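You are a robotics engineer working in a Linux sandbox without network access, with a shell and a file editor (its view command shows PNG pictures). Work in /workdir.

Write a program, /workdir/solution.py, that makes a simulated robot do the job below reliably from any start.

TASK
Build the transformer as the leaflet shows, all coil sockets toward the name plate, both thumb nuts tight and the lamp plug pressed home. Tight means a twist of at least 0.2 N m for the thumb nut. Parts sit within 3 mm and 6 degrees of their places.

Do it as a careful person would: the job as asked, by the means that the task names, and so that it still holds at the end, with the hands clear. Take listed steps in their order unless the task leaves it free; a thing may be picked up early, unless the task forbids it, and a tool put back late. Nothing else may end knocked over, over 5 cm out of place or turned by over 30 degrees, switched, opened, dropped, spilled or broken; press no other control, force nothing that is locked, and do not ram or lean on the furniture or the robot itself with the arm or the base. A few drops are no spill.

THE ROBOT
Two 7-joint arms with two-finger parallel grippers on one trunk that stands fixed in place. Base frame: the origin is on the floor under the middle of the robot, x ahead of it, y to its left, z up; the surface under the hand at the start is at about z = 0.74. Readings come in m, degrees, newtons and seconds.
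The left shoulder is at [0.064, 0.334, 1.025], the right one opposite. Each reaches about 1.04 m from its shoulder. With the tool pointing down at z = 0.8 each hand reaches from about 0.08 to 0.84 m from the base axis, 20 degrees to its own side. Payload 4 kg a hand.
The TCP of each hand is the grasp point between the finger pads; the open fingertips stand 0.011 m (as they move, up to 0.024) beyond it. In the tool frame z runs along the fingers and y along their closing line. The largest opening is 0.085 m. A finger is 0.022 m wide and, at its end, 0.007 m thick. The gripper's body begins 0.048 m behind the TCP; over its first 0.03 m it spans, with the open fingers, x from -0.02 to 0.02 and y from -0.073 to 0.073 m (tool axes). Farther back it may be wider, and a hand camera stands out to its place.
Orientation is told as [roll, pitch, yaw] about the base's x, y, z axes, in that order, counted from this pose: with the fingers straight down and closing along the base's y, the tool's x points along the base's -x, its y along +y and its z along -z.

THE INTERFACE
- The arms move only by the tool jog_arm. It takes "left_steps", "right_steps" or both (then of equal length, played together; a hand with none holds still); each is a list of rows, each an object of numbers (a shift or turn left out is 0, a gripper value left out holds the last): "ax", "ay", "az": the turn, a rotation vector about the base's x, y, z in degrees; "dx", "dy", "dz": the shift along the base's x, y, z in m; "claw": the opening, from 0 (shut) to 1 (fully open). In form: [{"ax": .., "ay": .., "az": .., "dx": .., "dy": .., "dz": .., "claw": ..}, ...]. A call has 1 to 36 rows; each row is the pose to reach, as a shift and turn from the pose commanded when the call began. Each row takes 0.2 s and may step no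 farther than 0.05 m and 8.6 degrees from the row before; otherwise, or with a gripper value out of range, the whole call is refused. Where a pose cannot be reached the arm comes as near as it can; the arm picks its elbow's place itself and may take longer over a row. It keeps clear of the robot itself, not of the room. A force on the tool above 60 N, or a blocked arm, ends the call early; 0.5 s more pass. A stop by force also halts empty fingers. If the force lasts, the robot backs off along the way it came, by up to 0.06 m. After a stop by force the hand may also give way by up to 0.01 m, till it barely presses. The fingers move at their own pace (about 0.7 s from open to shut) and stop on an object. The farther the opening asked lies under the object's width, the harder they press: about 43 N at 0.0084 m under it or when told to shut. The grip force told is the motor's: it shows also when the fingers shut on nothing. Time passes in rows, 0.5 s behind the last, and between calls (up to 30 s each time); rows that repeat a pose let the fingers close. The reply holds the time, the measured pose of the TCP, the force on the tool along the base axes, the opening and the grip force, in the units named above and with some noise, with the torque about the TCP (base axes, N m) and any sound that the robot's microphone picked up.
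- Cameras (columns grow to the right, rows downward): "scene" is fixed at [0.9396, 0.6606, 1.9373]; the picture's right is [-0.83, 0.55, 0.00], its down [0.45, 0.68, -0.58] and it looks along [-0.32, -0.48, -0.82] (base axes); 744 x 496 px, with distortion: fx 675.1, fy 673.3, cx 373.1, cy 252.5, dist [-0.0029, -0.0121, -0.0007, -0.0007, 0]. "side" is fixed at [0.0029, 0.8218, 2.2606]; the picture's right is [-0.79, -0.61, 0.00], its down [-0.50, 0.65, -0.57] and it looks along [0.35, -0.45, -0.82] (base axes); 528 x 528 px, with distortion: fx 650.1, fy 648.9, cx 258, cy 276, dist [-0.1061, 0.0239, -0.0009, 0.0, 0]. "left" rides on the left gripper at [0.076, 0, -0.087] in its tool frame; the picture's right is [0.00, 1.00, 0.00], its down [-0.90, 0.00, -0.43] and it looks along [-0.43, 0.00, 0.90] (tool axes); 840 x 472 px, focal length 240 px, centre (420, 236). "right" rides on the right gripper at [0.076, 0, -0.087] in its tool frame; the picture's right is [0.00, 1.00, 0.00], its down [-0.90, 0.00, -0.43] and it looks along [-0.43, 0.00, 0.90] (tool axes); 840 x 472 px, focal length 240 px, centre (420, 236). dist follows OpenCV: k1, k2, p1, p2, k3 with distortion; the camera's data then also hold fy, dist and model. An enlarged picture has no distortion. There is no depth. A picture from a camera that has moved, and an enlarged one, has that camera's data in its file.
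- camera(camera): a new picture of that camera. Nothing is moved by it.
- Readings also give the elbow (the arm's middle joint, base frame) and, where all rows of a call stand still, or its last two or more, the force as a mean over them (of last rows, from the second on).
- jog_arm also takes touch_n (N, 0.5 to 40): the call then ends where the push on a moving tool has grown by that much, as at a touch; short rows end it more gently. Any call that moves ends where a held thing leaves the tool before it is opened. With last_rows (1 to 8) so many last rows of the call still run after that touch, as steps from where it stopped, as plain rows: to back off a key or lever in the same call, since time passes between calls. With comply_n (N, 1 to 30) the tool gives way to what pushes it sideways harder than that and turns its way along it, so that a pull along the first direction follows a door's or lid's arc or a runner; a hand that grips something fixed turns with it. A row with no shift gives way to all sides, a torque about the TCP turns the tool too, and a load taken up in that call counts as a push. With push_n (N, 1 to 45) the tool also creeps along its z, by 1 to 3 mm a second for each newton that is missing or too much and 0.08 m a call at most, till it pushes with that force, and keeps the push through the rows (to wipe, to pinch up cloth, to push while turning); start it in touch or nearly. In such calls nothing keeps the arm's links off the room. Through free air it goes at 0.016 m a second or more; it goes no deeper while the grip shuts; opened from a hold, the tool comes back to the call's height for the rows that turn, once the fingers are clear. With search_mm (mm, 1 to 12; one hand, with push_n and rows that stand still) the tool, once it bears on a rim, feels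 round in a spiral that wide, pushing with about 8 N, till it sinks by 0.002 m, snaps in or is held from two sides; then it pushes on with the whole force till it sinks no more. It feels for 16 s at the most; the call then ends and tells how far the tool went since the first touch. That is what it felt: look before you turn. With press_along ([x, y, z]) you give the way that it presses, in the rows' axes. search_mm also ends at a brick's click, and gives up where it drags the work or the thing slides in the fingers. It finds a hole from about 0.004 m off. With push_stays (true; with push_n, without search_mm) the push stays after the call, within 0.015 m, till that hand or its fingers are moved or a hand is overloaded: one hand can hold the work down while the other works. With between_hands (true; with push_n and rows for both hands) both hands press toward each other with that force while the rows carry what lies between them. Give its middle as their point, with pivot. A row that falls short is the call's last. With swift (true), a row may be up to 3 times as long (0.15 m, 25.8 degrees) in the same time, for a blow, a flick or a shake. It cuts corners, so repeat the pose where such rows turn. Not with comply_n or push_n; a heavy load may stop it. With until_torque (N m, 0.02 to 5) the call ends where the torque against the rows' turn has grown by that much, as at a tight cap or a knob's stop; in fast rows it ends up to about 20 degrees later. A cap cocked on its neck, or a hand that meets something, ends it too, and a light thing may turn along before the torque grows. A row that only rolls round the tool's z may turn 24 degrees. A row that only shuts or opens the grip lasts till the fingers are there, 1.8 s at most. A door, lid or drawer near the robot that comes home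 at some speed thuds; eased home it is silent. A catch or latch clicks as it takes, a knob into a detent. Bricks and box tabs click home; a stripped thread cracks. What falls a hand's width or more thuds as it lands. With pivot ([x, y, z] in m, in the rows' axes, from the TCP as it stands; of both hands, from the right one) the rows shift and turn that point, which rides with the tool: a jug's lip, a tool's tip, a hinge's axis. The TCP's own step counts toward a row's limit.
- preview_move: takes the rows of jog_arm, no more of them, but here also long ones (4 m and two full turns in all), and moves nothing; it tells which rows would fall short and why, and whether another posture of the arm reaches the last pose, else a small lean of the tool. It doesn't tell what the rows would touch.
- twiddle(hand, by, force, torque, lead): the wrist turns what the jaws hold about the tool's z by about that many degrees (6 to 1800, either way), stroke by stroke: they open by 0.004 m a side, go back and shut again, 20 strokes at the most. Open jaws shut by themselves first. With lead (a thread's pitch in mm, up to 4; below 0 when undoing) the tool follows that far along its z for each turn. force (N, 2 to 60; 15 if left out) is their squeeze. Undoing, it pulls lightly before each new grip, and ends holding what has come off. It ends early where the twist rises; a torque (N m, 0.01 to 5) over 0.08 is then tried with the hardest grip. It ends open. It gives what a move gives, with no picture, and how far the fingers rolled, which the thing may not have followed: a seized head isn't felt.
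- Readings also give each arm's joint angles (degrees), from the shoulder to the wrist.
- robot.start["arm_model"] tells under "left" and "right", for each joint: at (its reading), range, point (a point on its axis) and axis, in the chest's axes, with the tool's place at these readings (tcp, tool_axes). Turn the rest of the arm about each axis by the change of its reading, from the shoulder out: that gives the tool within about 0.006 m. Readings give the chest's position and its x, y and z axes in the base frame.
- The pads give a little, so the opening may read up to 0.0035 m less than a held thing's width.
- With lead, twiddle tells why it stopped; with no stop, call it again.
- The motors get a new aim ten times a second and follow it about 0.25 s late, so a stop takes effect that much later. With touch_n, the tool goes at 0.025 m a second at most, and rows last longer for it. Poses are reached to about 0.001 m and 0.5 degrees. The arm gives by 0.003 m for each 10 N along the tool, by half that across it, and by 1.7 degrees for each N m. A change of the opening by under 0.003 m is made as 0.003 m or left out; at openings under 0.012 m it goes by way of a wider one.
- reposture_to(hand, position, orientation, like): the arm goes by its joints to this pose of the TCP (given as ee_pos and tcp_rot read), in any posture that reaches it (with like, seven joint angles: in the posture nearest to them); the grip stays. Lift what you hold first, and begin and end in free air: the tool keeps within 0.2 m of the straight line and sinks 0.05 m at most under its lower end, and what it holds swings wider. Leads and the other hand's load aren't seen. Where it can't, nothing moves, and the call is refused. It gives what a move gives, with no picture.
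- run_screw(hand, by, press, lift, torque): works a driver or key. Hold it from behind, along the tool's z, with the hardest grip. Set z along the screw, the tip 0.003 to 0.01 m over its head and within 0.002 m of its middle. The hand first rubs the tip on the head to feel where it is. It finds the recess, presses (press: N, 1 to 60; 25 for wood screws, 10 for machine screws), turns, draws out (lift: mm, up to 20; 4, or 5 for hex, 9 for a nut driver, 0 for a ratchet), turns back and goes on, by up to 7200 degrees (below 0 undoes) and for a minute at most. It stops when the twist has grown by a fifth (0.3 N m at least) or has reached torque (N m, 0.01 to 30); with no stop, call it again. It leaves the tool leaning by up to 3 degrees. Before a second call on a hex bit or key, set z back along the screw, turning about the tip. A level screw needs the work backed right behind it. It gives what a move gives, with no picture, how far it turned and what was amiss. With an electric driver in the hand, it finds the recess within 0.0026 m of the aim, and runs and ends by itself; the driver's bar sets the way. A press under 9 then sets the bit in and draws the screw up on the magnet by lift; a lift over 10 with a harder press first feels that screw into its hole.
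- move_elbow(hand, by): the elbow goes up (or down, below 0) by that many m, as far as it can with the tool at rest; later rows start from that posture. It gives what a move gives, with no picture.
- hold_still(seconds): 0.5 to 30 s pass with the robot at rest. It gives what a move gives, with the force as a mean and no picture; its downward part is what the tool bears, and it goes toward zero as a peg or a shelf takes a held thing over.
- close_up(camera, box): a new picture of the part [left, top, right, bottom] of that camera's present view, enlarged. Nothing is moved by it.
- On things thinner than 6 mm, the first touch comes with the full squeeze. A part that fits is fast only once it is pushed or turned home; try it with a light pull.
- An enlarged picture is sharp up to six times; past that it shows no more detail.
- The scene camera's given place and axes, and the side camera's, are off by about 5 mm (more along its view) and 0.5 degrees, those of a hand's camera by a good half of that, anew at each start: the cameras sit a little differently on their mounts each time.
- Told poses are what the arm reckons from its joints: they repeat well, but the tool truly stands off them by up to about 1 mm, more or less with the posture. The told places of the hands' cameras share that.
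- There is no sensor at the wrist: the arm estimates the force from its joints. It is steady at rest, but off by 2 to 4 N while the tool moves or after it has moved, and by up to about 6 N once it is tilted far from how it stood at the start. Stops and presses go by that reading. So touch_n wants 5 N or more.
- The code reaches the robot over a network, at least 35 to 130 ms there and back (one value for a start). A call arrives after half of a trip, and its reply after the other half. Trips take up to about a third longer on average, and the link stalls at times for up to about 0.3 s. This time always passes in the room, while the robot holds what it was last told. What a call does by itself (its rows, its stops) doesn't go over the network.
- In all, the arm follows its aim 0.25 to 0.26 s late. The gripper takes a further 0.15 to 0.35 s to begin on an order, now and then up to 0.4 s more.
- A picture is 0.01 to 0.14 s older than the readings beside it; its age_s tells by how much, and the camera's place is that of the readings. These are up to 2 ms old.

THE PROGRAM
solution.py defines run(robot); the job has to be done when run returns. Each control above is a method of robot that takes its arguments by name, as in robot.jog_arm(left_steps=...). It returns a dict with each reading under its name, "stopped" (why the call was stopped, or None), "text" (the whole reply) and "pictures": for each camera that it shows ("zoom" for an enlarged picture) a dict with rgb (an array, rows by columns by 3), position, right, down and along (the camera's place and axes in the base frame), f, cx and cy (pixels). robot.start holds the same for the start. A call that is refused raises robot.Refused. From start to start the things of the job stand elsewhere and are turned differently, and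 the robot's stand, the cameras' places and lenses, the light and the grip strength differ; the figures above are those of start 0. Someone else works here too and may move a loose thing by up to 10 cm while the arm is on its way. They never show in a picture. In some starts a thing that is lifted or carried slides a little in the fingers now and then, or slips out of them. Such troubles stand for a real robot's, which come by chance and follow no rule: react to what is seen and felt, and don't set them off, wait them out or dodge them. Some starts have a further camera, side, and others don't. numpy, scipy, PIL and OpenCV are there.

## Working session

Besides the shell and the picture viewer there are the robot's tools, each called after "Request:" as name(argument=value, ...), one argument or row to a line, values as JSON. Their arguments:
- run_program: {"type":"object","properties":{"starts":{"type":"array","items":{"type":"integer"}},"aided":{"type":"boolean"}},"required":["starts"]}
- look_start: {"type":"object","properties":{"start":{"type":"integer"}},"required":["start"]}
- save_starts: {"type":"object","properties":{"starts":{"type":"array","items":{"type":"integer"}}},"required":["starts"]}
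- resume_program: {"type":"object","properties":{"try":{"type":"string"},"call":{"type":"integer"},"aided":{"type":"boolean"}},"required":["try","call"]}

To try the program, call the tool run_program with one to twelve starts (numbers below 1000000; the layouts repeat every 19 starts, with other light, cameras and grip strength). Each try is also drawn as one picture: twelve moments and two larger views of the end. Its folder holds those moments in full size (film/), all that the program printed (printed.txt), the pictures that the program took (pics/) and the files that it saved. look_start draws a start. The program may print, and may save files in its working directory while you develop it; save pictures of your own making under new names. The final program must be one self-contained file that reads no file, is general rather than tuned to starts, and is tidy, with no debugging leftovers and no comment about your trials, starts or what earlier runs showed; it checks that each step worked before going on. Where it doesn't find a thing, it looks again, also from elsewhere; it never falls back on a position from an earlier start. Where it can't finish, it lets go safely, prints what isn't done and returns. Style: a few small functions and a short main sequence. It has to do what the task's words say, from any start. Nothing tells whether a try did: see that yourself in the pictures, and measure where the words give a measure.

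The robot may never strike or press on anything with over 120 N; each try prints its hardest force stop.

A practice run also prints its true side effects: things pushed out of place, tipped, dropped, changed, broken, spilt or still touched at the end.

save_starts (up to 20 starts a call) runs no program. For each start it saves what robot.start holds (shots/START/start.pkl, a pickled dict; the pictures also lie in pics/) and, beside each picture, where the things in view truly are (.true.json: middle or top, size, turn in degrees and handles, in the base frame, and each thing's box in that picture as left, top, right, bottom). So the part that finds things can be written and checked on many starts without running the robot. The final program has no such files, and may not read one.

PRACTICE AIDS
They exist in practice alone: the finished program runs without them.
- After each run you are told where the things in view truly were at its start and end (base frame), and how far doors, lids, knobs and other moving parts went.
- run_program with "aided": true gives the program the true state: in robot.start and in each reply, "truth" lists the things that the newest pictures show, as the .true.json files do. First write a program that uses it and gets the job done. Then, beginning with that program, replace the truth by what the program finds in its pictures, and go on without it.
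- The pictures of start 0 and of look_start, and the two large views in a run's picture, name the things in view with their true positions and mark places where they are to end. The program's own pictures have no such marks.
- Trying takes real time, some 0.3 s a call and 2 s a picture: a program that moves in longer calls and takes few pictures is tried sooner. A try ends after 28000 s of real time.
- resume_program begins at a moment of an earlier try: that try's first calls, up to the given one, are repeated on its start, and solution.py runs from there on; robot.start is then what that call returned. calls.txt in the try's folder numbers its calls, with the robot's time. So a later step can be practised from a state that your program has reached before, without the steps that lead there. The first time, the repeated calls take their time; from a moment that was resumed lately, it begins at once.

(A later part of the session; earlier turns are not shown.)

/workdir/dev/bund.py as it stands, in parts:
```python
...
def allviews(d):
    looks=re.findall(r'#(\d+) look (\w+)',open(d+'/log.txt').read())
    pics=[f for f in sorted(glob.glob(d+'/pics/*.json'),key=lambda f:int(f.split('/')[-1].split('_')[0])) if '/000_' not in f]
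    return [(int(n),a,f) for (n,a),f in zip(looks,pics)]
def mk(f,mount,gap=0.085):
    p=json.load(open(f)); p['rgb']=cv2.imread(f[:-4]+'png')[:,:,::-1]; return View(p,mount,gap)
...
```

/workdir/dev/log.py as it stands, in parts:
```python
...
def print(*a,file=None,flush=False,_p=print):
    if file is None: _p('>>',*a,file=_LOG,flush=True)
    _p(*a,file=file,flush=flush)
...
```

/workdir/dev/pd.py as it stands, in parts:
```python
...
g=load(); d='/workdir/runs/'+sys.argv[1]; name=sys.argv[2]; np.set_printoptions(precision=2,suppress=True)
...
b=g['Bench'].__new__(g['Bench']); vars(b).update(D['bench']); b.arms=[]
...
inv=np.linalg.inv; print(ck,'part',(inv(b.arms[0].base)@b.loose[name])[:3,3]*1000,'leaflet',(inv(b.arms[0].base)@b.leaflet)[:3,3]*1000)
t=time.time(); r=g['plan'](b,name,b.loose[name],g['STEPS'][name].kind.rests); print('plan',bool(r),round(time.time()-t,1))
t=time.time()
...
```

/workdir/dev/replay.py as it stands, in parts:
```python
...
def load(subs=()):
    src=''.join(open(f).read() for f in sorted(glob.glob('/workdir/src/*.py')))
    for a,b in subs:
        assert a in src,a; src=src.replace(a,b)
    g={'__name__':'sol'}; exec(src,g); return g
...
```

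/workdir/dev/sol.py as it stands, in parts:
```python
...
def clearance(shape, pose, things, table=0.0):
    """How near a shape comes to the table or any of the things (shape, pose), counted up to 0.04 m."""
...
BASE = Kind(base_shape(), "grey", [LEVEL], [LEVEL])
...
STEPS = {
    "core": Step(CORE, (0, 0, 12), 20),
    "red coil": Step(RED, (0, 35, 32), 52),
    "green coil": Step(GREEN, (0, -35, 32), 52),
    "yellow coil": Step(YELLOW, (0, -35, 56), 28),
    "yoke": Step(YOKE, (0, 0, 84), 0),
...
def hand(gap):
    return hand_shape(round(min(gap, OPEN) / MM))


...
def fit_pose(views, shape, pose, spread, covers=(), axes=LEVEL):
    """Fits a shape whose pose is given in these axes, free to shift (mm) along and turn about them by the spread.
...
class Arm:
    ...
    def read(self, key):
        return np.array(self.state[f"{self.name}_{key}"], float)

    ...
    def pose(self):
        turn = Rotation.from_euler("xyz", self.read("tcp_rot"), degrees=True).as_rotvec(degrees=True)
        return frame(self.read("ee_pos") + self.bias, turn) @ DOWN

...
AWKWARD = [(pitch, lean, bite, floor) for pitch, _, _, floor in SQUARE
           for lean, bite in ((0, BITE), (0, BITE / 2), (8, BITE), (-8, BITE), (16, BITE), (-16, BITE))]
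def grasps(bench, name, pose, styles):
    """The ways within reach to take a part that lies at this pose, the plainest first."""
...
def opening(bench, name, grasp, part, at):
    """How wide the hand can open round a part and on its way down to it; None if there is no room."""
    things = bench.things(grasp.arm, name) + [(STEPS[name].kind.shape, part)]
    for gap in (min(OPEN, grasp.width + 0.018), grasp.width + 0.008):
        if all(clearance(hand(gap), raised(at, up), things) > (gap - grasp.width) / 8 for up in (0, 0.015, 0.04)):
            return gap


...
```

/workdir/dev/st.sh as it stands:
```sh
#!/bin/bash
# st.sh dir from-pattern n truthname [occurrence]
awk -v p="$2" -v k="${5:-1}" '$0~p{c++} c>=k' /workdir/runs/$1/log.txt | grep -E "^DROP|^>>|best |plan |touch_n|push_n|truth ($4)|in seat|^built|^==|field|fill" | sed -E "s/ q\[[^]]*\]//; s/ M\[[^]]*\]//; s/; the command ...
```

```bash
cd /workdir/dev && cat > cal2.py <<'E'
from bund import *
seen=set()
for d in sorted(glob.glob('/workdir/runs/02[1-7]_*'))[::-1]:
    s=d.split('start')[1]
    cks=sorted(glob.glob(d+'/ck*.pkl'),key=lambda f:int(re.findall(r'ck(\d+)',f)[0]))
    if s in seen or not cks or '026' in d: continue
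    seen.add(s); D=pickle.load(open(cks[0],'rb')); V=[v for v in allviews(d) if v[0]<=D['n'] and 'zoom' in v[2]]
    out=''
    for A in D['arms']:
        fs=[f for n,a,f in V if a==A['name']][-4:]
        rs=[fit_pose([mk(f,A['mount'])],BASE.shape,A['base'],(3,3,3,.1,.1,.3)) for f in fs[1::2]]
        out+=' | '+' '.join('%.2f %s'%(r.quality,((r.pose-A['base'])[:3,3]*1000).round(1)) for r in rs)
    print(s,out,flush=True)
E
timeout 570 python3 cal2.py | cut -c1-160
```

```text
66  | 0.49 [-0.   0.  -0.1] 0.46 [-0.  0.  0.] | 0.49 [-0.  -0.   0.1] 0.48 [-0.  -0.  -0.2]
64  | 0.54 [-0.   0.  -0.4] 0.53 [-0.   0.   0.6] | 0.50 [-0. -0. -0.] 0.47 [-0.  0.  0.]
61  | 0.51 [-0.  0.  0.] 0.51 [-0.   0.  -0.1] | 0.48 [-0.  -0.   0.1] 0.49 [-0.  -0.  -0.1]
58  | 0.46 [-0.  0.  0.] 0.46 [-0.1  3.4  0.4] | 0.50 [-0. -0. -0.] 0.50 [-0.  0. -0.]
56  | 0.37 [ 0.  -0.  -0.7] 0.35 [-0.   0.   0.2] | 0.44 [ 0.   0.  -0.2] 0.43 [-0.   0.   0.2]
55  | 0.51 [ 0.   0.  -0.3] 0.48 [-0.   0.   0.2] | 0.50 [-0.  0. -0.] 0.48 [0. 0. 0.]
54  | 0.39 [ 0.   0.  -0.3] 0.40 [-0.   0.   0.3] | 0.43 [-0.   0.  -0.2] 0.45 [-0.   0.   0.1]
53  | 0.40 [-0.   0.  -0.3] 0.32 [-0.  -0.1  0.1] | 0.44 [-0.  0.  0.] 0.46 [-0.   0.  -0.1]
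52  | 0.46 [-0.   0.  -0.1] 0.43 [-0.  0.  0.] | 0.40 [-0.  0. -0.] 0.39 [-0.   0.   0.2]
51  | 0.49 [-0.   0.  -0.2] 0.47 [-0.   0.   0.1] | 0.43 [ 0.   0.  -0.2] 0.41 [0.  0.1 0.4]
50  | 0.49 [-0.  0.  0.] 0.47 [-0. -0. -0.] | 0.51 [-0. -0.  0.] 0.50 [-0.   0.   0.1]
49  | 0.47 [ 0.   0.  -0.4] 0.44 [-0.   0.1  0.6] | 0.51 [ 0.   0.1 -0.3] 0.51 [-0.   0.   0.2]
67  | 0.40 [ 0.   0.  -0.2] 0.39 [0.  0.  0.1] | 0.48 [-0.   0.1 -0.2] 0.48 [-0.  0.  0.]
65  | 0.37 [ 0.  0. -0.] 0.33 [ 0.  -0.  -0.3] | 0.41 [ 0.  0. -0.] 0.42 [-0.   0.   0.1]
63  | 0.48 [-0. -0. -0.] 0.48 [-0.  0.  0.] | 0.50 [-0.   0.  -0.2] 0.49 [-0.   0.   0.1]
62  | 0.42 [ 0.   0.  -0.1] 0.39 [-0.1  0.   0.4] | 0.41 [ 0.   0.  -0.1] 0.35 [ 0.1  0.1 -0.1]
60  | 0.44 [ 0.   0.  -0.1] 0.44 [-0.   0.   0.3] | 0.44 [ 0.   0.  -0.2] 0.43 [-0.   0.   0.2]
59  | 0.49 [ 0.   0.  -0.1] 0.47 [-0.   0.   0.2] | 0.52 [-0.  0.  0.] 0.48 [-0.  0.  0.]
57  | 0.41 [ 0.   0.  -0.2] 0.39 [-0.1  0.1  0.9] | 0.45 [ 0.   0.  -0.1] 0.44 [-0.   0.1  0.1]
48  | 0.48 [-0.   0.  -0.2] 0.47 [-0.   0.   0.2] | 0.47 [-0.   0.  -0.2] 0.46 [-0.   0.   0.3]
47  | 0.50 [-0.  0.  0.] 0.47 [-0.  0. -0.] | 0.52 [-0.  -0.   0.1] 0.51 [-0.  0. -0.]
46  | 0.50 [-0.  0. -0.] 0.48 [-0.  0.  0.] | 0.46 [-0.  -0.1  0.2] 0.48 [-0.   0.  -0.1]
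40  | 0.50 [ 0.   0.  -0.3] 0.47 [-0.   0.1  0.5] | 0.46 [-0.   0.  -0.3] 0.45 [-0.   0.   0.4]
34  | 0.41 [-0.   0.  -0.1] 0.39 [-0.   0.   0.3] | 0.50 [-0.  0. -0.] 0.50 [-0.  0. -0.]
45  | 0.44 [-0.   0.  -0.1] 0.41 [-0.   0.   0.1] | 0.41 [-0.   0.1 -0.3] 0.39 [0.  0.  0.2]
44  | 0.47 [-0.   0.  -0.2] 0.46 [-0.   0.   0.2] | 0.49 [-0.  0. -0.] 0.50 [-0.  -0.   0.1]
43  | 0.48 [ 0.   0.  -0.2] 0.45 [-0.   0.   0.3] | 0.53 [-0.   0.  -0.1] 0.51 [0.  0.  0.1]
42  | 0.45 [-0.   0.  -0.1] 0.47 [-0.   0.   0.1] | 0.50 [-0.   0.  -0.1] 0.50 [0. 0. 0.]
41  | 0.44 [-0.   0.  -0.1] 0.45 [-0. -0.  0.] | 0.48 [ 0.   0.  -0.2] 0.47 [-0.   0.   0.2]
39  | 0.39 [-0.   0.1 -0.4] 0.37 [ 0.  0. -0.] | 0.48 [-0.   0.  -0.1] 0.47 [-0.   0.   0.2]
38  | 0.39 [-0.  -0.3  0.2] 0.36 [-0.  -0.   0.4] | 0.39 [ 0.   0.  -0.2] 0.36 [0.  0.1 0.2]
26  | 0.36 [-0.   0.  -0.2] 0.34 [-0.   0.1  0.3] | 0.46 [-0. -0.  0.] 0.45 [-0.  0.  0.]
19  | 0.41 [ 0.  -0.  -0.4] 0.39 [ 0.  0. -0.] | 0.49 [-0.  -0.   0.1] 0.47 [-0. -0.  0.]
```

```bash
cd /workdir/dev && for a in "027_start53 left" "027_start49 left" "027_start61 left" "025_start63 right" "022_start46 right"; do echo $a; python3 bund.py $a 200 | cut -c1-130| head -12; done
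```

```text
027_start53 left
12 402 cam [-32.8  -71.31 294.66] yaw -270 q 0.39 [-0.   -0.   -0.26] abs [583.99  -9.71 737.87]
16 402 cam [-32.25  80.46 293.67] yaw -90 q 0.32 [-0.02 -0.04  0.12] abs [583.97  -9.75 738.25]
85 675 cam [ 26.28 228.37 208.67] yaw -65 q 0.47 [-0.41 -0.24  0.96] abs [583.58  -9.94 739.09]
87 558 cam [ 64.08 198.17 221.66] yaw -82 q 0.43 [-0.35  0.12  1.33] abs [583.64  -9.59 739.47]
91 396 cam [ 65.5  197.09 124.06] yaw -82 q 0.41 [1.   0.96 3.02] abs [584.99  -8.74 741.16]
95 372 cam [ -0.95 -76.27 185.97] yaw 90 q 0.28 [0.41 0.28 0.62] abs [584.4   -9.43 738.76]
101 696 cam [ 37.75 -66.22 230.26] yaw -240 q 0.48 [ 0.47 -0.15  0.61] abs [584.46  -9.85 738.74]
103 696 cam [ 37.78  66.27 229.97] yaw -120 q 0.47 [ 0.45 -0.32  1.05] abs [584.44 -10.03 739.19]
113 514 cam [ -2.13 109.61 243.16] yaw -90 q 0.23 [ 0.13 -0.49  1.33] abs [584.13 -10.2  739.47]
119 805 cam [ 37.78  99.03 227.86] yaw -120 q 0.32 [ 0.25 -1.13  0.66] abs [584.24 -10.84 738.8 ]
121 805 cam [ 37.65 -31.34 226.67] yaw -240 q 0.67 [-0.04  0.27 -0.28] abs [583.95  -9.43 737.86]
384 1167 cam [-117.66   33.44  241.26] yaw 17 q 0.64 [-0.85 -0.31  2.35] abs [583.14 -10.01 740.48]
027_start49 left
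12 401 cam [-32.19 -78.14 288.26] yaw 90 q 0.47 [ 0.01  0.03 -0.38] abs [584.21  39.67 738.15]
16 402 cam [-33.21  77.16 288.96] yaw -90 q 0.44 [-0.04  0.07  0.61] abs [584.16  39.71 739.13]
211 359 cam [  2.03 -76.63 182.67] yaw -270 q 0.31 [-0.1  0.4  0.4] abs [584.1   40.04 738.93]
217 682 cam [ 40.46 -67.5  224.86] yaw -240 q 0.52 [0.06 0.14 0.13] abs [584.26  39.78 738.65]
219 680 cam [ 37.24  67.94 224.86] yaw -120 q 0.53 [0.18 0.31 0.79] abs [584.37  39.95 739.32]
228 495 cam [ -4.5  113.17 238.56] yaw -90 q 0.25 [-0.03  0.32  0.3 ] abs [584.17  39.95 738.82]
234 794 cam [ 38.24 102.94 222.27] yaw -120 q 0.38 [-0.07  0.27  0.53] abs [584.13  39.91 739.05]
236 792 cam [ 39.66 -32.3  222.16] yaw -240 q 0.64 [-0.23  0.48 -0.46] abs [583.97  40.12 738.07]
349 540 cam [  0.62 -79.24 228.97] yaw -270 q 0.55 [-0.34  0.27 -0.5 ] abs [583.85  39.91 738.03]
355 742 cam [ 39.36 -67.5  246.57] yaw -240 q 0.65 [ 0.09  0.52 -0.14] abs [584.29  40.16 738.39]
358 737 cam [ 38.25  68.14 246.16] yaw -120 q 0.48 [-0.55  0.17 -1.19] abs [583.65  39.81 737.33]
368 318 cam [ -0.58 -78.04 269.98] yaw -270 q 0.27 [-0.17  0.18 -0.93] abs [584.03  39.82 737.59]
027_start61 left
11 401 cam [-27.25 -75.28 289.62] yaw -270 q 0.51 [-0.03  0.01  0.02] abs [634.3   39.53 738.66]
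15 403 cam [-29.21  77.52 290.42] yaw -90 q 0.51 [-0.01  0.02 -0.03] abs [634.31  39.55 738.61]
180 496 cam [ -2.71 110.03 239.42] yaw -90 q 0.28 [ 0.13  0.32 -0.12] abs [634.46  39.84 738.52]
186 788 cam [ 38.45 101.28 223.03] yaw -120 q 0.39 [-0.08  0.16  0.47] abs [634.25  39.68 739.11]
188 794 cam [ 40.36 -30.64 224.51] yaw -240 q 0.70 [-0.03 -0.    0.26] abs [634.29  39.52 738.9 ]
374 547 cam [  2.06 -77.78 231.81] yaw 90 q 0.63 [-0.37  0.4  -0.19] abs [633.96  39.92 738.45]
380 740 cam [ 40.17 -65.44 247.91] yaw -240 q 0.68 [-0.44 -0.1   0.27] abs [633.89  39.42 738.91]
382 737 cam [ 38.15  66.68 247.22] yaw -120 q 0.61 [-0.17 -0.09  0.3 ] abs [634.16  39.43 738.94]
025_start63 right
28 402 cam [-27.9  -80.76 293.84] yaw -270 q 0.50 [-0.02  0.02 -0.15] abs [632.67 -59.11 738.36]
32 402 cam [-29.76  76.82 293.94] yaw -90 q 0.49 [-0.03  0.02  0.16] abs [632.66 -59.11 738.67]
85 810 cam [ 39.43 102.2  227.75] yaw -120 q 0.56 [0.18 0.08 0.87] abs [632.87 -59.05 739.38]
87 805 cam [ 40.81 -32.07 227.64] yaw -240 q 0.57 [ 0.57 -0.32  1.01] abs [633.26 -59.45 739.52]
100 898 cam [118.29  58.   236.84] yaw -193 q 0.51 [0.21 0.23 0.77] abs [632.9  -58.91 739.27]
102 908 cam [ 28.67 199.5  236.94] yaw -103 q 0.47 [0.18 0.36 0.88] abs [632.87 -58.77 739.39]
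104 894 cam [-113.37  109.55  237.13] yaw -13 q 0.46 [-0.08  0.12  0.78] abs [632.61 -59.01 739.29]
107 694 cam [-52.32 189.43 172.06] yaw -65 q 0.42 [0.3  0.3  0.82] abs [632.99 -58.83 739.33]
111 675 cam [-51.31 189.23 104.76] yaw -65 q 0.36 [ 0.26 -2.13 -1.32] abs [632.95 -61.26 737.19]
259 597 cam [  -2.81 -112.83  240.65] yaw -270 q 0.44 [ 0.19 -0.01  0.08] abs [632.88 -59.15 738.59]
265 828 cam [  40.81 -102.56  203.35] yaw -240 q 0.48 [ 0.6  -0.12  0.85] abs [633.29 -59.26 739.36]
268 834 cam [ 38.9   32.82 203.74] yaw -120 q 0.67 [ 0.23 -0.35  0.35] abs [632.92 -59.48 738.86]
022_start46 right
27 401 cam [-19.27 -77.04 286.69] yaw -270 q 0.46 [-0.02 -0.11  0.2 ] abs [633.48  40.79 738.48]
31 402 cam [-22.85  68.56 286.36] yaw -90 q 0.48 [-0.    0.04 -0.12] abs [633.5   40.94 738.16]
87 533 cam [   0.62 -108.34  222.38] yaw -270 q 0.42 [ 0.06 -0.48 -0.51] abs [633.57  40.42 737.77]
94 794 cam [ 39.72 -97.98 196.18] yaw -240 q 0.49 [ 0.42 -0.87  0.72] abs [633.92  40.03 739.  ]
97 794 cam [ 35.56  29.71 196.19] yaw -120 q 0.57 [0.32 0.22 0.79] abs [633.82  41.12 739.06]
111 523 cam [-15.36  37.76 217.16] yaw -90 q 0.32 [-0.08  0.27 -0.36] abs [633.43  41.17 737.92]
120 774 cam [ 39.6  -96.99 220.28] yaw -240 q 0.64 [ 0.81 -0.94  1.76] abs [634.31  39.96 740.03]
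235 777 cam [  40.38 -144.09  267.56] yaw -240 q 0.51 [ 0.6  -0.84  2.33] abs [634.11  40.07 740.61]
244 780 cam [  40.67 -144.79  267.48] yaw -240 q 0.53 [ 0.5  -0.77  2.5 ] abs [634.    40.13 740.78]
268 1436 cam [-253.19   -2.34   32.77] yaw 0 q 0.38 [-0.5  -0.2   0.01] abs [633.    40.7  738.29]
275 711 cam [-91.2  -33.85 261.63] yaw -180 q 0.37 [ 0.78 -0.63  0.3 ] abs [634.29  40.27 738.58]
287 824 cam [ -0.12 -97.79 255.27] yaw -240 q 0.56 [-0.06  0.04 -0.15] abs [633.45  40.95 738.13]
```

```bash
cd /workdir && grep -nE "truth .*holder|^DROP|^>>|^==" runs/027_start55/log.txt | cut -c1-170 | head -60
```

```text
12:       truth lamp holder (640, -240, 750) -90.0 (60, 40, 20) {'tilt': 0, 'foot_top_z': [0.74, 0.76]}
52:== core
102:== red coil
112:>> red coil: the fingers met something on the way to the red coil
162:== red coil
178:DROP red coil at [-80. 103. 148.]
183:>> red coil: dev drop
230:== red coil
270:== green coil
317:== yellow coil
335:DROP yellow coil at [  4. -69. 177.]
337:       truth lamp holder (644, -294, 750) 12.0 (60, 40, 20) {'tilt': 0, 'foot_top_z': [0.74, 0.76]}
340:>> yellow coil: dev drop
394:== yellow coil
454:       truth parts holder (580, 690, 750) -90.0 (118, 236, 20) {'tilt': 0, 'foot_top_z': [0.74, 0.76]}
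539:== yoke
581:== clamp bar
599:DROP clamp bar at [ -0.   0. 182.]
602:>> clamp bar: dev drop
646:== yoke
658:== clamp bar
699:== left nut
716:DROP left nut at [  6. 148. 165.]
720:>> left nut: dev drop
766:== left nut
865:== right nut
881:DROP right nut at [ -0. -82. 182.]
886:>> right nut: dev drop
906:== right nut
939:>> right nut: the right nut isn't seen
956:== right nut
987:>> right nut: the right nut isn't seen
1004:== right nut
1042:>> right nut: the right nut can't be taken as it lies
1059:== right nut
1092:>> right nut: the right nut isn't seen
1109:== right nut
1145:>> right nut: the right nut isn't seen
1163:== right nut
1199:>> right nut: the right nut isn't seen
1215:== right nut
1250:>> right nut: the right nut isn't seen
1266:== right nut
1301:>> right nut: the right nut isn't seen
1318:== right nut
1354:>> right nut: the right nut isn't seen
1355:>> the right nut can't be built in; not done: right nut, lamp plug
```

```bash
cd /workdir && sed -n 100,118p runs/027_start55/log.txt | sed -E "s/ q\[[^]]*\]//; s/ M\[[^]]*\]//" | cut -c1-200; grep -n "truth.*red" runs/027_start55/log.txt | head -5 | cut -c1-150; cd dev; python3 pd.py 027_start61 "clamp bar" | head; python3 pd.py 027_start66 "red coil" | head
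```

```text
   in seat [ 0.3 -0.6  0.2] [-0.15 -0.25 -0.12]
built core [ 0.3 -0.6 12.2] [-0.15 -0.25 -0.12]
== red coil
checkpoint 56
   plan red coil at [351.4 221.  740. ] [ 0.   0.  37.5]: left w55 [348.7 218.9 776.1] [  0.   -0.  -52.5] -> [580.2  75.2 807.5] [ -0.07   0.02 -90.06] 0.1s
  #57 t137.0 l jog_20  -> [348.8 218.4 845.9] [  0.1   0.2 -52.5] F[ 2.1  0.2 -0.8] g85.1/0.1 L0.33 
  #58 look left f=828
     best RED of 4 #0 q=0.84 e=113/75 [349.6 221.1 738.9] [-0.07 -0.03 43.08] d=[-1.64 -0.19 -0.5 ] 0.3s
   plan red coil at [349.6 221.1 738.9] [-0.07 -0.03 43.08]: left w55 [347.  218.7 775. ] [  0.    -0.   -46.92] -> [580.2  75.1 807.5] [ -0.09   0.09 -90.06] 0.0s
       truth red coil (387, 250, 764) -48.0 (48, 55, 48) {'tilt': 0, 'foot_top_z': [0.74, 0.788]}
  #59 t139.8 l jog_7  -> [346.9 219.  810. ] [ -0.1  -0.  -47.1] F[ 0.5  0.8 -1.9] g73.1/0.1 L0.35 
  #60 t141.2 l jog_14 {'touch_n': 10} -> [346.9 218.7 802.9] [  0.1  -0.  -47. ] F[-0.3  0.6  1. ] g73.1/0.5 L0.35 stopped in row 4 (left hand): the force on the tool changed by as much as was asked; 
>> red coil: the fingers met something on the way to the red coil
  #61 t142.8 l jog_4  -> [347.  218.7 802.9] [  0.1  -0.  -47. ] F[ 0.7  1.7 -1.8] g82.3/0.0 L0.35 
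  #62 t144.9 l jog_8  -> [346.6 219.2 852.7] [  0.1  -0.  -47. ] F[ 1.8  1.4 -2.9] g82.3/0.0 L0.33 
  #63 t149.9 l jog_22  -> [ 460.3  169.6 1039.6] [  -0.4    0.1 -179.7] F[ 1.   1.2 -2.5] g85.1/0.1 L0.29 
  #64 t150.6 l jog_1  -> [ 460.3  169.6 1039.6] [  -0.4    0.1 -179.7] F[ 0.9  1.2 -2.5] g85.1/0.0 L0.29 
  #65 look left f=240
  #66 t154.3 l jog_15  -> [ 660.3  169.8 1038.6] [   0.1   14.6 -180. ] F[ 1.   1.8 -1.5] g85.1/0.1 L0.32 
2:       truth red coil (348, 219, 764) -47.0 (48, 55, 48) {'tilt': 0, 'foot_top_z': [0.74, 0.788]}
109:       truth red coil (387, 250, 764) -48.0 (48, 55, 48) {'tilt': 0, 'foot_top_z': [0.74, 0.788]}
176:       truth red coil (387, 250, 799) -48.0 (48, 55, 48) {'tilt': 0, 'foot_top_z': [0.775, 0.823]}
179:       truth red coil (487, 155, 764) -79.0 (48, 55, 48) {'tilt': 0, 'foot_top_z': [0.74, 0.788]}
239:       truth red coil (488, 155, 764) -78.0 (48, 55, 48) {'tilt': 0, 'foot_top_z': [0.74, 0.788]}
/workdir/runs/027_start61/ck756.pkl part [ 81.23 -49.62   1.67] leaflet [213.17   6.05   1.96]
plan False 1.3
Setback("the clamp bar can't be taken as it lies")
Setback("the clamp bar can't be taken as it lies")
/workdir/runs/027_start66/ck144.pkl part [-150.19   85.75   -0.38] leaflet [158.97  -0.42   0.25]
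plan True 0.1
left [488.94  74.51 812.51] [ 0.  0. -1.] [0. 1. 0.] [-11.65 -43.47   0.  ] 0.0
 drag left [-12. -43.   0.] True
```

```bash
cd /workdir/dev && cat > pd2.py <<'E'
exec(open('pd.py').read().split("t=time.time(); r=g['plan']")[0])
globals().update({k:v for k,v in g.items() if not k.startswith('__')})
from scipy.spatial.transform import Rotation
P=b.loose[name]; print((inv(b.arms[0].base)@P).round(3), list(b.built), {k:v[:3,3].round(3) for k,v in b.loose.items()})
G=grasps(b,name,P,AWKWARD); print(len(G))
for gr in G[:400]:
    o=opening(b,name,gr,P,gr.pose)
    things=b.things(gr.arm,name)
    if o or G.index(gr)<12 if False else True:
        c=[round(clearance(hand(gr.width+.008),gr.pose,[t])*1000) for t in things+[(STEPS[name].kind.shape,P)]]
        if min(c)>-12: print(gr.arm.name,(gr.pose[:3,3]*1000).round(),gr.pose[:3,2].round(2),o,c)
E
python3 pd2.py 027_start61 "clamp bar" | cut -c1-220| head -50; grep -n "truth clamp" ../runs/027_start61/log.txt | tail -2
```

```text
/workdir/runs/027_start61/ck756.pkl part [ 81.23 -49.62   1.67] leaflet [213.17   6.05   1.96]
[[-0.94 -0.34  0.    0.08]
 [ 0.34 -0.94 -0.   -0.05]
 [ 0.    0.    1.    0.  ]
 [ 0.    0.    0.    1.  ]] ['core', 'red coil', 'green coil', 'yellow coil', 'yoke'] {'left nut': array([0.49, 0.31, 0.74]), 'right nut': array([ 0.47, -0.18,  0.74]), 'clamp bar': array([ 0.71, -0.01,  0.74]), 'lamp pl
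133
right [715. -13. 767.] [ 0.06  0.16 -0.98] None [3, -5, 23, -2, -7, -5, 40, 40, 40, 40, 40, 4]
right [715. -13. 767.] [ 0.06  0.16 -0.98] None [3, -5, 23, -2, -7, -5, 40, 40, 40, 40, 40, 4]
right [707. -34. 766.] [ 0.  0. -1.] None [-3, -5, 34, 1, -5, -5, 40, 40, 40, 40, 40, 4]
right [714. -15. 767.] [ 0.12  0.32 -0.94] None [-3, -5, 27, -4, -10, -5, 40, 40, 40, 40, 40, 4]
right [714. -15. 767.] [ 0.12  0.32 -0.94] None [-3, -5, 27, -4, -10, -5, 40, 40, 40, 40, 40, 4]
right [707. -34. 766.] [-0. -0. -1.] None [-3, -5, 34, 1, -5, -5, 40, 40, 40, 40, 40, 4]
right [723.  11. 767.] [ 0.06  0.16 -0.98] None [10, 0, 5, 3, -7, -2, 40, 40, 40, 40, 40, 4]
right [714. -14. 767.] [ 0.06  0.16 -0.98] None [3, -5, 24, -2, -7, -5, 40, 40, 40, 40, 40, 4]
right [706. -36. 767.] [ 0.06  0.16 -0.98] None [-9, -4, 40, 2, -4, -2, 40, 40, 40, 40, 40, 4]
right [713. -18. 767.] [ 0.17  0.47 -0.87] None [-11, -3, 31, -4, -9, -1, 40, 40, 40, 40, 40, 4]
right [723.  11. 767.] [ 0.06  0.16 -0.98] None [10, 0, 5, 3, -7, -2, 40, 40, 40, 40, 40, 4]
right [714. -14. 767.] [ 0.06  0.16 -0.98] None [3, -5, 24, -2, -7, -5, 40, 40, 40, 40, 40, 4]
right [713. -18. 767.] [ 0.17  0.47 -0.87] None [-11, -3, 31, -4, -9, -1, 40, 40, 40, 40, 40, 4]
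right [706. -36. 767.] [ 0.06  0.16 -0.98] None [-9, -4, 40, 2, -4, -2, 40, 40, 40, 40, 40, 4]
right [707. -34. 766.] [ 0.  0. -1.] None [-3, -5, 34, 1, -5, -5, 40, 40, 40, 40, 40, 4]
right [722.   8. 767.] [ 0.12  0.32 -0.94] None [10, -4, 12, 0, -10, -5, 40, 40, 40, 40, 40, 4]
right [713. -17. 767.] [ 0.12  0.32 -0.94] None [-4, -5, 28, -3, -9, -5, 40, 40, 40, 40, 40, 4]
right [722.   8. 767.] [ 0.12  0.32 -0.94] None [10, -4, 12, 0, -10, -5, 40, 40, 40, 40, 40, 4]
right [713. -17. 767.] [ 0.12  0.32 -0.94] None [-4, -5, 28, -3, -9, -5, 40, 40, 40, 40, 40, 4]
right [707. -34. 766.] [-0. -0. -1.] None [-3, -5, 34, 1, -5, -5, 40, 40, 40, 40, 40, 4]
right [723.  10. 767.] [ 0.06  0.16 -0.98] None [10, -1, 6, 3, -7, -3, 40, 40, 40, 40, 40, 4]
right [706. -37. 767.] [ 0.06  0.16 -0.98] None [-10, -3, 40, 2, -4, -1, 40, 40, 40, 40, 40, 4]
right [712. -20. 767.] [ 0.17  0.47 -0.87] None [-11, -3, 32, -3, -8, 1, 40, 40, 40, 40, 40, 4]
right [696. -65. 767.] [ 0.06  0.16 -0.98] None [-10, 19, 40, 10, 9, 22, 40, 40, 40, 40, 40, 4]
right [704. -41. 767.] [ 0.17  0.47 -0.87] None [-8, 13, 40, 3, 3, 16, 40, 31, 40, 40, 40, 4]
right [723.  10. 767.] [ 0.06  0.16 -0.98] None [10, -1, 6, 3, -7, -3, 40, 40, 40, 40, 40, 4]
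right [712. -20. 767.] [ 0.17  0.47 -0.87] None [-11, -3, 32, -3, -8, 1, 40, 40, 40, 40, 40, 4]
right [706. -37. 767.] [ 0.06  0.16 -0.98] None [-10, -3, 40, 2, -4, -1, 40, 40, 40, 40, 40, 4]
right [704. -41. 767.] [ 0.17  0.47 -0.87] None [-8, 13, 40, 3, 3, 16, 40, 40, 40, 40, 40, 4]
right [696. -65. 767.] [ 0.06  0.16 -0.98] None [-10, 19, 40, 10, 9, 22, 40, 40, 40, 40, 40, 4]
right [722.   7. 767.] [ 0.12  0.32 -0.94] None [9, -5, 14, 0, -10, -5, 40, 40, 40, 40, 40, 4]
right [732.  36. 767.] [ 0.12  0.32 -0.94] None [16, 5, 0, 8, -7, 1, 40, 40, 40, 40, 40, 4]
right [695. -67. 767.] [ 0.12  0.32 -0.94] None [-5, 24, 40, 15, 15, 33, 40, 40, 40, 40, 40, 4]
right [722.   7. 767.] [ 0.12  0.32 -0.94] None [9, -5, 14, 0, -10, -5, 40, 40, 40, 40, 40, 4]
right [732.  36. 767.] [ 0.12  0.32 -0.94] None [16, 5, 0, 8, -7, 1, 40, 40, 40, 40, 40, 4]
right [695. -67. 767.] [ 0.12  0.32 -0.94] None [-5, 24, 40, 15, 15, 33, 40, 40, 40, 40, 40, 4]
right [711. -24. 765.] [ 0.24  0.67 -0.71] None [-8, 10, 39, -1, -3, 13, 40, 21, 40, 40, 40, 4]
right [711. -24. 765.] [ 0.24  0.67 -0.71] None [-8, 10, 39, -1, -3, 13, 40, 40, 40, 40, 40, 4]
right [731.  34. 767.] [ 0.17  0.47 -0.87] None [10, 0, 0, 3, -10, -3, 40, 40, 40, 40, 40, 4]
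right [696. -65. 767.] [ 0.06  0.16 -0.98] None [-10, 19, 40, 10, 10, 23, 40, 40, 40, 40, 40, 4]
right [704. -43. 767.] [ 0.17  0.47 -0.87] None [-8, 13, 40, 3, 4, 17, 40, 29, 40, 40, 40, 4]
right [694. -70. 767.] [ 0.17  0.47 -0.87] None [-4, 28, 40, 19, 20, 40, 40, 21, 40, 40, 40, 4]
right [731.  34. 767.] [ 0.17  0.47 -0.87] None [10, 0, 0, 3, -10, -3, 40, 40, 40, 40, 40, 4]
right [704. -43. 767.] [ 0.17  0.47 -0.87] None [-8, 13, 40, 3, 4, 17, 40, 40, 40, 40, 40, 4]
624:       truth clamp bar (762, -28, 779) 111.0 (190, 22, 10) {'tilt': 0, 'foot_top_z': [0.774, 0.784]}
627:       truth clamp bar (716, -11, 745) 70.0 (190, 22, 10) {'tilt': 0, 'foot_top_z': [0.74, 0.75]}
```

```bash
cd /workdir && dev/st.sh 027_start66 "^DROP red" 60 "red coil"; ls runs/027_start66/*.pkl | tr '\n' ' '
```

```text
DROP red coil at [-4. 36. 150.]
 truth red coil (797, 78, 764) 56.0 (48, 55, 48) {'tilt': 90, [0.74, 0.788]}
>> red coil: dev drop
== red coil
 best RED of 11 #7 q=0.23 e=-35/-60 [637.7 24.5 809.6] [0.06 -2.15 -0.31]
 best RED of 11 #3 q=0.31 e=-12/-17 [625.4 25.5 786.4] [-4.35 6.55 0.04]
 in seat None
 field191 red views 4 max 1.00 11.3s
 fill RED n=18 [792.5 75.6 764.1] [-179.91 0.1 -158.51] 0.6s
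 best RED of 18 #4 q=0.75 e=260/88 [820.6 68.1 763.8] [-89.73 -0.22 59.15]
 plan red coil at [820.6 68.1 763.8] [-89.73 -0.22 59.15]: None 3.1s
>> red coil: the red coil can't be taken as it lies
== red coil
 best RED of 11 #7 q=0.24 e=-37/-59 [637.5 24.4 809.5] [0.82 -1.95 -0.73]
 best RED of 11 #6 q=0.26 e=-14/-19 [626.7 30. 796.2] [11.35 7.34 -0.09]
 in seat None
 field236 red views 4 max 1.00 7.2s
 fill RED n=14 [781.9 75. 784.4] [-39.25 89.75 45.65] 1.5s
 best RED of 14 #12 q=0.17 e=-92/-103 [812.8 68.3 783. ] [90.37 -1.23 -105.38]
>> red coil: the red coil isn't seen
== red coil
 best RED of 11 #7 q=0.24 e=-38/-64 [637.4 24.7 810.1] [0.85 -2.15 -0.63]
 best RED of 11 #1 q=0.29 e=-3/-12 [624.2 24.1 778. ] [-0.53 7.46 -0.23]
 in seat None
 field280 red views 4 max 1.00 15.4s
 fill RED n=16 [795.4 72.2 767.7] [71.36 89.89 -80.97] 1.7s
 best RED of 16 #1 q=0.67 e=267/82 [820.2 69.2 764.4] [-90.21 -0.31 59.69]
 plan red coil at [820.2 69.2 764.4] [-90.21 -0.31 59.69]: None 3.8s
>> red coil: the red coil can't be taken as it lies
== red coil
 best RED of 11 #8 q=0.22 e=-40/-57 [638. 24.6 812. ] [-0.33 -2.04 -0.52]
 best RED of 11 #1 q=0.29 e=-12/-16 [624.5 23.2 779.8] [-1.35 7.76 -0.07]
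 in seat None
 field321 red views 4 max 1.00 10.4s
 fill RED n=18 [776.7 76.3 784.2] [72.9 88.19 178.66] 0.6s
 best RED of 18 #4 q=0.15 e=-109/-127 [776. 95.5 784.1] [-174.22 -83.22 -63.21]
>> red coil: the red coil isn't seen
== red coil
 best RED of 11 #5 q=0.23 e=-39/-39 [636.6 28.1 796. ] [1.41 -3.37 -0.6 ]
 best RED of 11 #3 q=0.27 e=-18/-21 [625.3 25.5 786.1] [-3.86 6.56 -0.03]
 in seat None
 field364 red views 4 max 1.00 7.0s
 fill RED n=17 [795.7 76.1 764.5] [-89.61 -0.33 47.48] 0.8s
 best RED of 17 #0 q=0.72 e=275/139 [820.3 69.5 764.1] [-89.62 -0.64 60.11]
 plan red coil at [820.3 69.5 764.1] [-89.62 -0.64 60.11]: None 0.9s
>> red coil: the red coil can't be taken as it lies
== red coil
 best RED of 11 #8 q=0.25 e=-43/-43 [637.8 23.6 810.4] [0.23 -1.64 -0.64]
 best RED of 11 #1 q=0.28 e=-3/-22 [624.2 23.6 777.2] [0.05 7.41 0.28]
 in seat None
 field404 red views 4 max 1.00 8.5s
 fill RED n=20 [778.3 75.6 786.3] [136.13 89.7 -118.67] 2.1s
 best RED of 20 #4 q=0.20 e=-95/-110 [775.2 97. 792.1] [9.53 -86.48 115.27]
>> red coil: the red coil isn't seen
== red coil
 best RED of 11 #5 q=0.23 e=-38/-44 [636.6 28.4 795.6] [2.35 -2.62 -0.61]
 best RED of 11 #4 q=0.29 e=-6/-12 [625.5 25.5 787.4] [-3. 7.72 0.17]
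 in seat None
 field442 red views 4 max 1.00 10.3s
 fill RED n=15 [792.4 73.4 767.7] [-162.56 89.89 53.84] 1.7s
runs/027_start66/ck144.pkl runs/027_start66/ck173.pkl runs/027_start66/ck217.pkl runs/027_start66/ck266.pkl runs/027_start66/ck305.pkl runs/027_start66/ck32.pkl runs/027_start66/ck351.pkl runs/027_start66/ck388.pkl runs/027_start66/ck430.pkl runs/027_start66/ck467.pkl runs/027_start66/ck514.pkl runs/027_start66/ck62.pkl runs/027_start66/field191.pkl runs/027_start66/field236.pkl runs/027_start66/field280.pkl runs/027_start66/field321.pkl runs/027_start66/field364.pkl runs/027_start66/field404.pkl runs/027_start66/field442.pkl runs/027_start66/field482.pkl runs/027_start66/field528.pkl runs/027_start66/field82.pkl runs/027_start66/fits.pkl runs/027_start66/survey173.pkl runs/027_start66/survey217.pkl runs/027_start66/survey266.pkl runs/027_start66/survey305.pkl runs/027_start66/survey32.pkl runs/027_start66/survey351.pkl runs/027_start66/survey388.pkl runs/027_start66/survey430.pkl runs/027_start66/survey467.pkl runs/027_start66/survey514.pkl runs/027_start66/survey62.pkl 
```

```bash
cd /workdir && grep -n "truth.*leaf" runs/027_start66/log.txt | cut -c1-200 | head; ls runs/027_start66/ | grep -E "^v(18|19|20)" | tr '\n' ' '; cat dev/mont.py
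```

```text
18:       truth transformer leaflet (889, -2, 873) -80.0 (420, 193, 265) {'tilt': 0, 'foot_top_z': [0.74, 1.005]}
78:       truth transformer leaflet (896, -7, 873) -81.0 (420, 193, 265) {'tilt': 0, 'foot_top_z': [0.74, 1.005]}
253:       truth transformer leaflet (944, 0, 873) -89.0 (420, 193, 265) {'tilt': 0, 'foot_top_z': [0.74, 1.005]}
v185.png v187.png v189.png v191.png v194.png v196.png v198.png v200.png v205.png v208.png import sys
from PIL import Image
# mont.py out cols [r] files...
out=sys.argv[1]; cols=int(sys.argv[2]); fs=sys.argv[3:]; rot=False; sc=1.0
if fs[0]=='r': rot=True; fs=fs[1:]
if fs[0].startswith('s='): sc=float(fs[0][2:]); fs=fs[1:]
ims=[Image.open(f).convert('RGB') for f in fs]
if rot: ims=[i.rotate(180) for i in ims]
if sc!=1: ims=[i.resize((int(i.width*sc),int(i.height*sc)),Image.LANCZOS) for i in ims]
w=max(i.width for i in ims); h=max(i.height for i in ims)
W=Image.new('RGB',(w*cols,h*((len(ims)+cols-1)//cols)))
for j,im in enumerate(ims): W.paste(im,((j%cols)*w,(j//cols)*h))
W.save(out)
```

```bash
cd /workdir && grep -nE "truth.*leaf|^DROP|^>>" runs/027_start66/log.txt | cut -c1-150 | head -8; for d in runs/02[2357]_*; do n=$(grep -c "truth.*leaf" $d/log.txt); [ $n -gt 1 ] && { echo $d; grep -E "truth.*leaf|^DROP" $d/log.txt | grep -B1 leaf | cut -c1-70; }; done 2>/dev/null | head -60
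```

```text
18:       truth transformer leaflet (889, -2, 873) -80.0 (420, 193, 265) {'tilt': 0, 'foot_top_z': [0.74, 1.005]}
76:DROP core at [ 15. 170. 119.]
78:       truth transformer leaflet (896, -7, 873) -81.0 (420, 193, 265) {'tilt': 0, 'foot_top_z': [0.74, 1.005]}
81:>> core: dev drop
251:DROP red coil at [ -4.  36. 150.]
253:       truth transformer leaflet (944, 0, 873) -89.0 (420, 193, 265) {'tilt': 0, 'foot_top_z': [0.74, 1.005]}
256:>> red coil: dev drop
316:>> red coil: the red coil can't be taken as it lies
runs/023_start62
       truth transformer leaflet (876, -60, 873) -90.0 (420, 193, 265)
--
DROP red coil at [ 41.  43. 195.]
       truth transformer leaflet (882, -60, 873) -91.0 (420, 193, 265)
runs/023_start63
       truth transformer leaflet (885, -166, 873) -88.0 (420, 193, 265
--
DROP right nut at [  4. -94. 186.]
       truth transformer leaflet (886, -166, 873) -88.0 (420, 193, 265
runs/023_start65
       truth transformer leaflet (945, -56, 873) -89.0 (420, 193, 265)
DROP core at [ 31.  30. 189.]
       truth transformer leaflet (957, -58, 873) -91.0 (420, 193, 265)
runs/027_start51
       truth transformer leaflet (880, -115, 873) -94.0 (420, 193, 265
--
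DROP red coil at [ -4.  35. 151.]
       truth transformer leaflet (883, -116, 873) -95.0 (420, 193, 265
runs/027_start58
       truth transformer leaflet (936, 108, 873) -96.0 (420, 193, 265)
--
DROP yoke at [ -0.  -3. 143.]
       truth transformer leaflet (942, 108, 873) -96.0 (420, 193, 265)
runs/027_start64
       truth transformer leaflet (887, 81, 873) -94.0 (420, 193, 265) 
DROP green coil at [ 44. -16. 140.]
       truth transformer leaflet (890, 81, 873) -94.0 (420, 193, 265) 
runs/027_start66
       truth transformer leaflet (889, -2, 873) -80.0 (420, 193, 265) 
DROP core at [ 15. 170. 119.]
       truth transformer leaflet (896, -7, 873) -81.0 (420, 193, 265) 
DROP red coil at [ -4.  36. 150.]
       truth transformer leaflet (944, 0, 873) -89.0 (420, 193, 265) {
```

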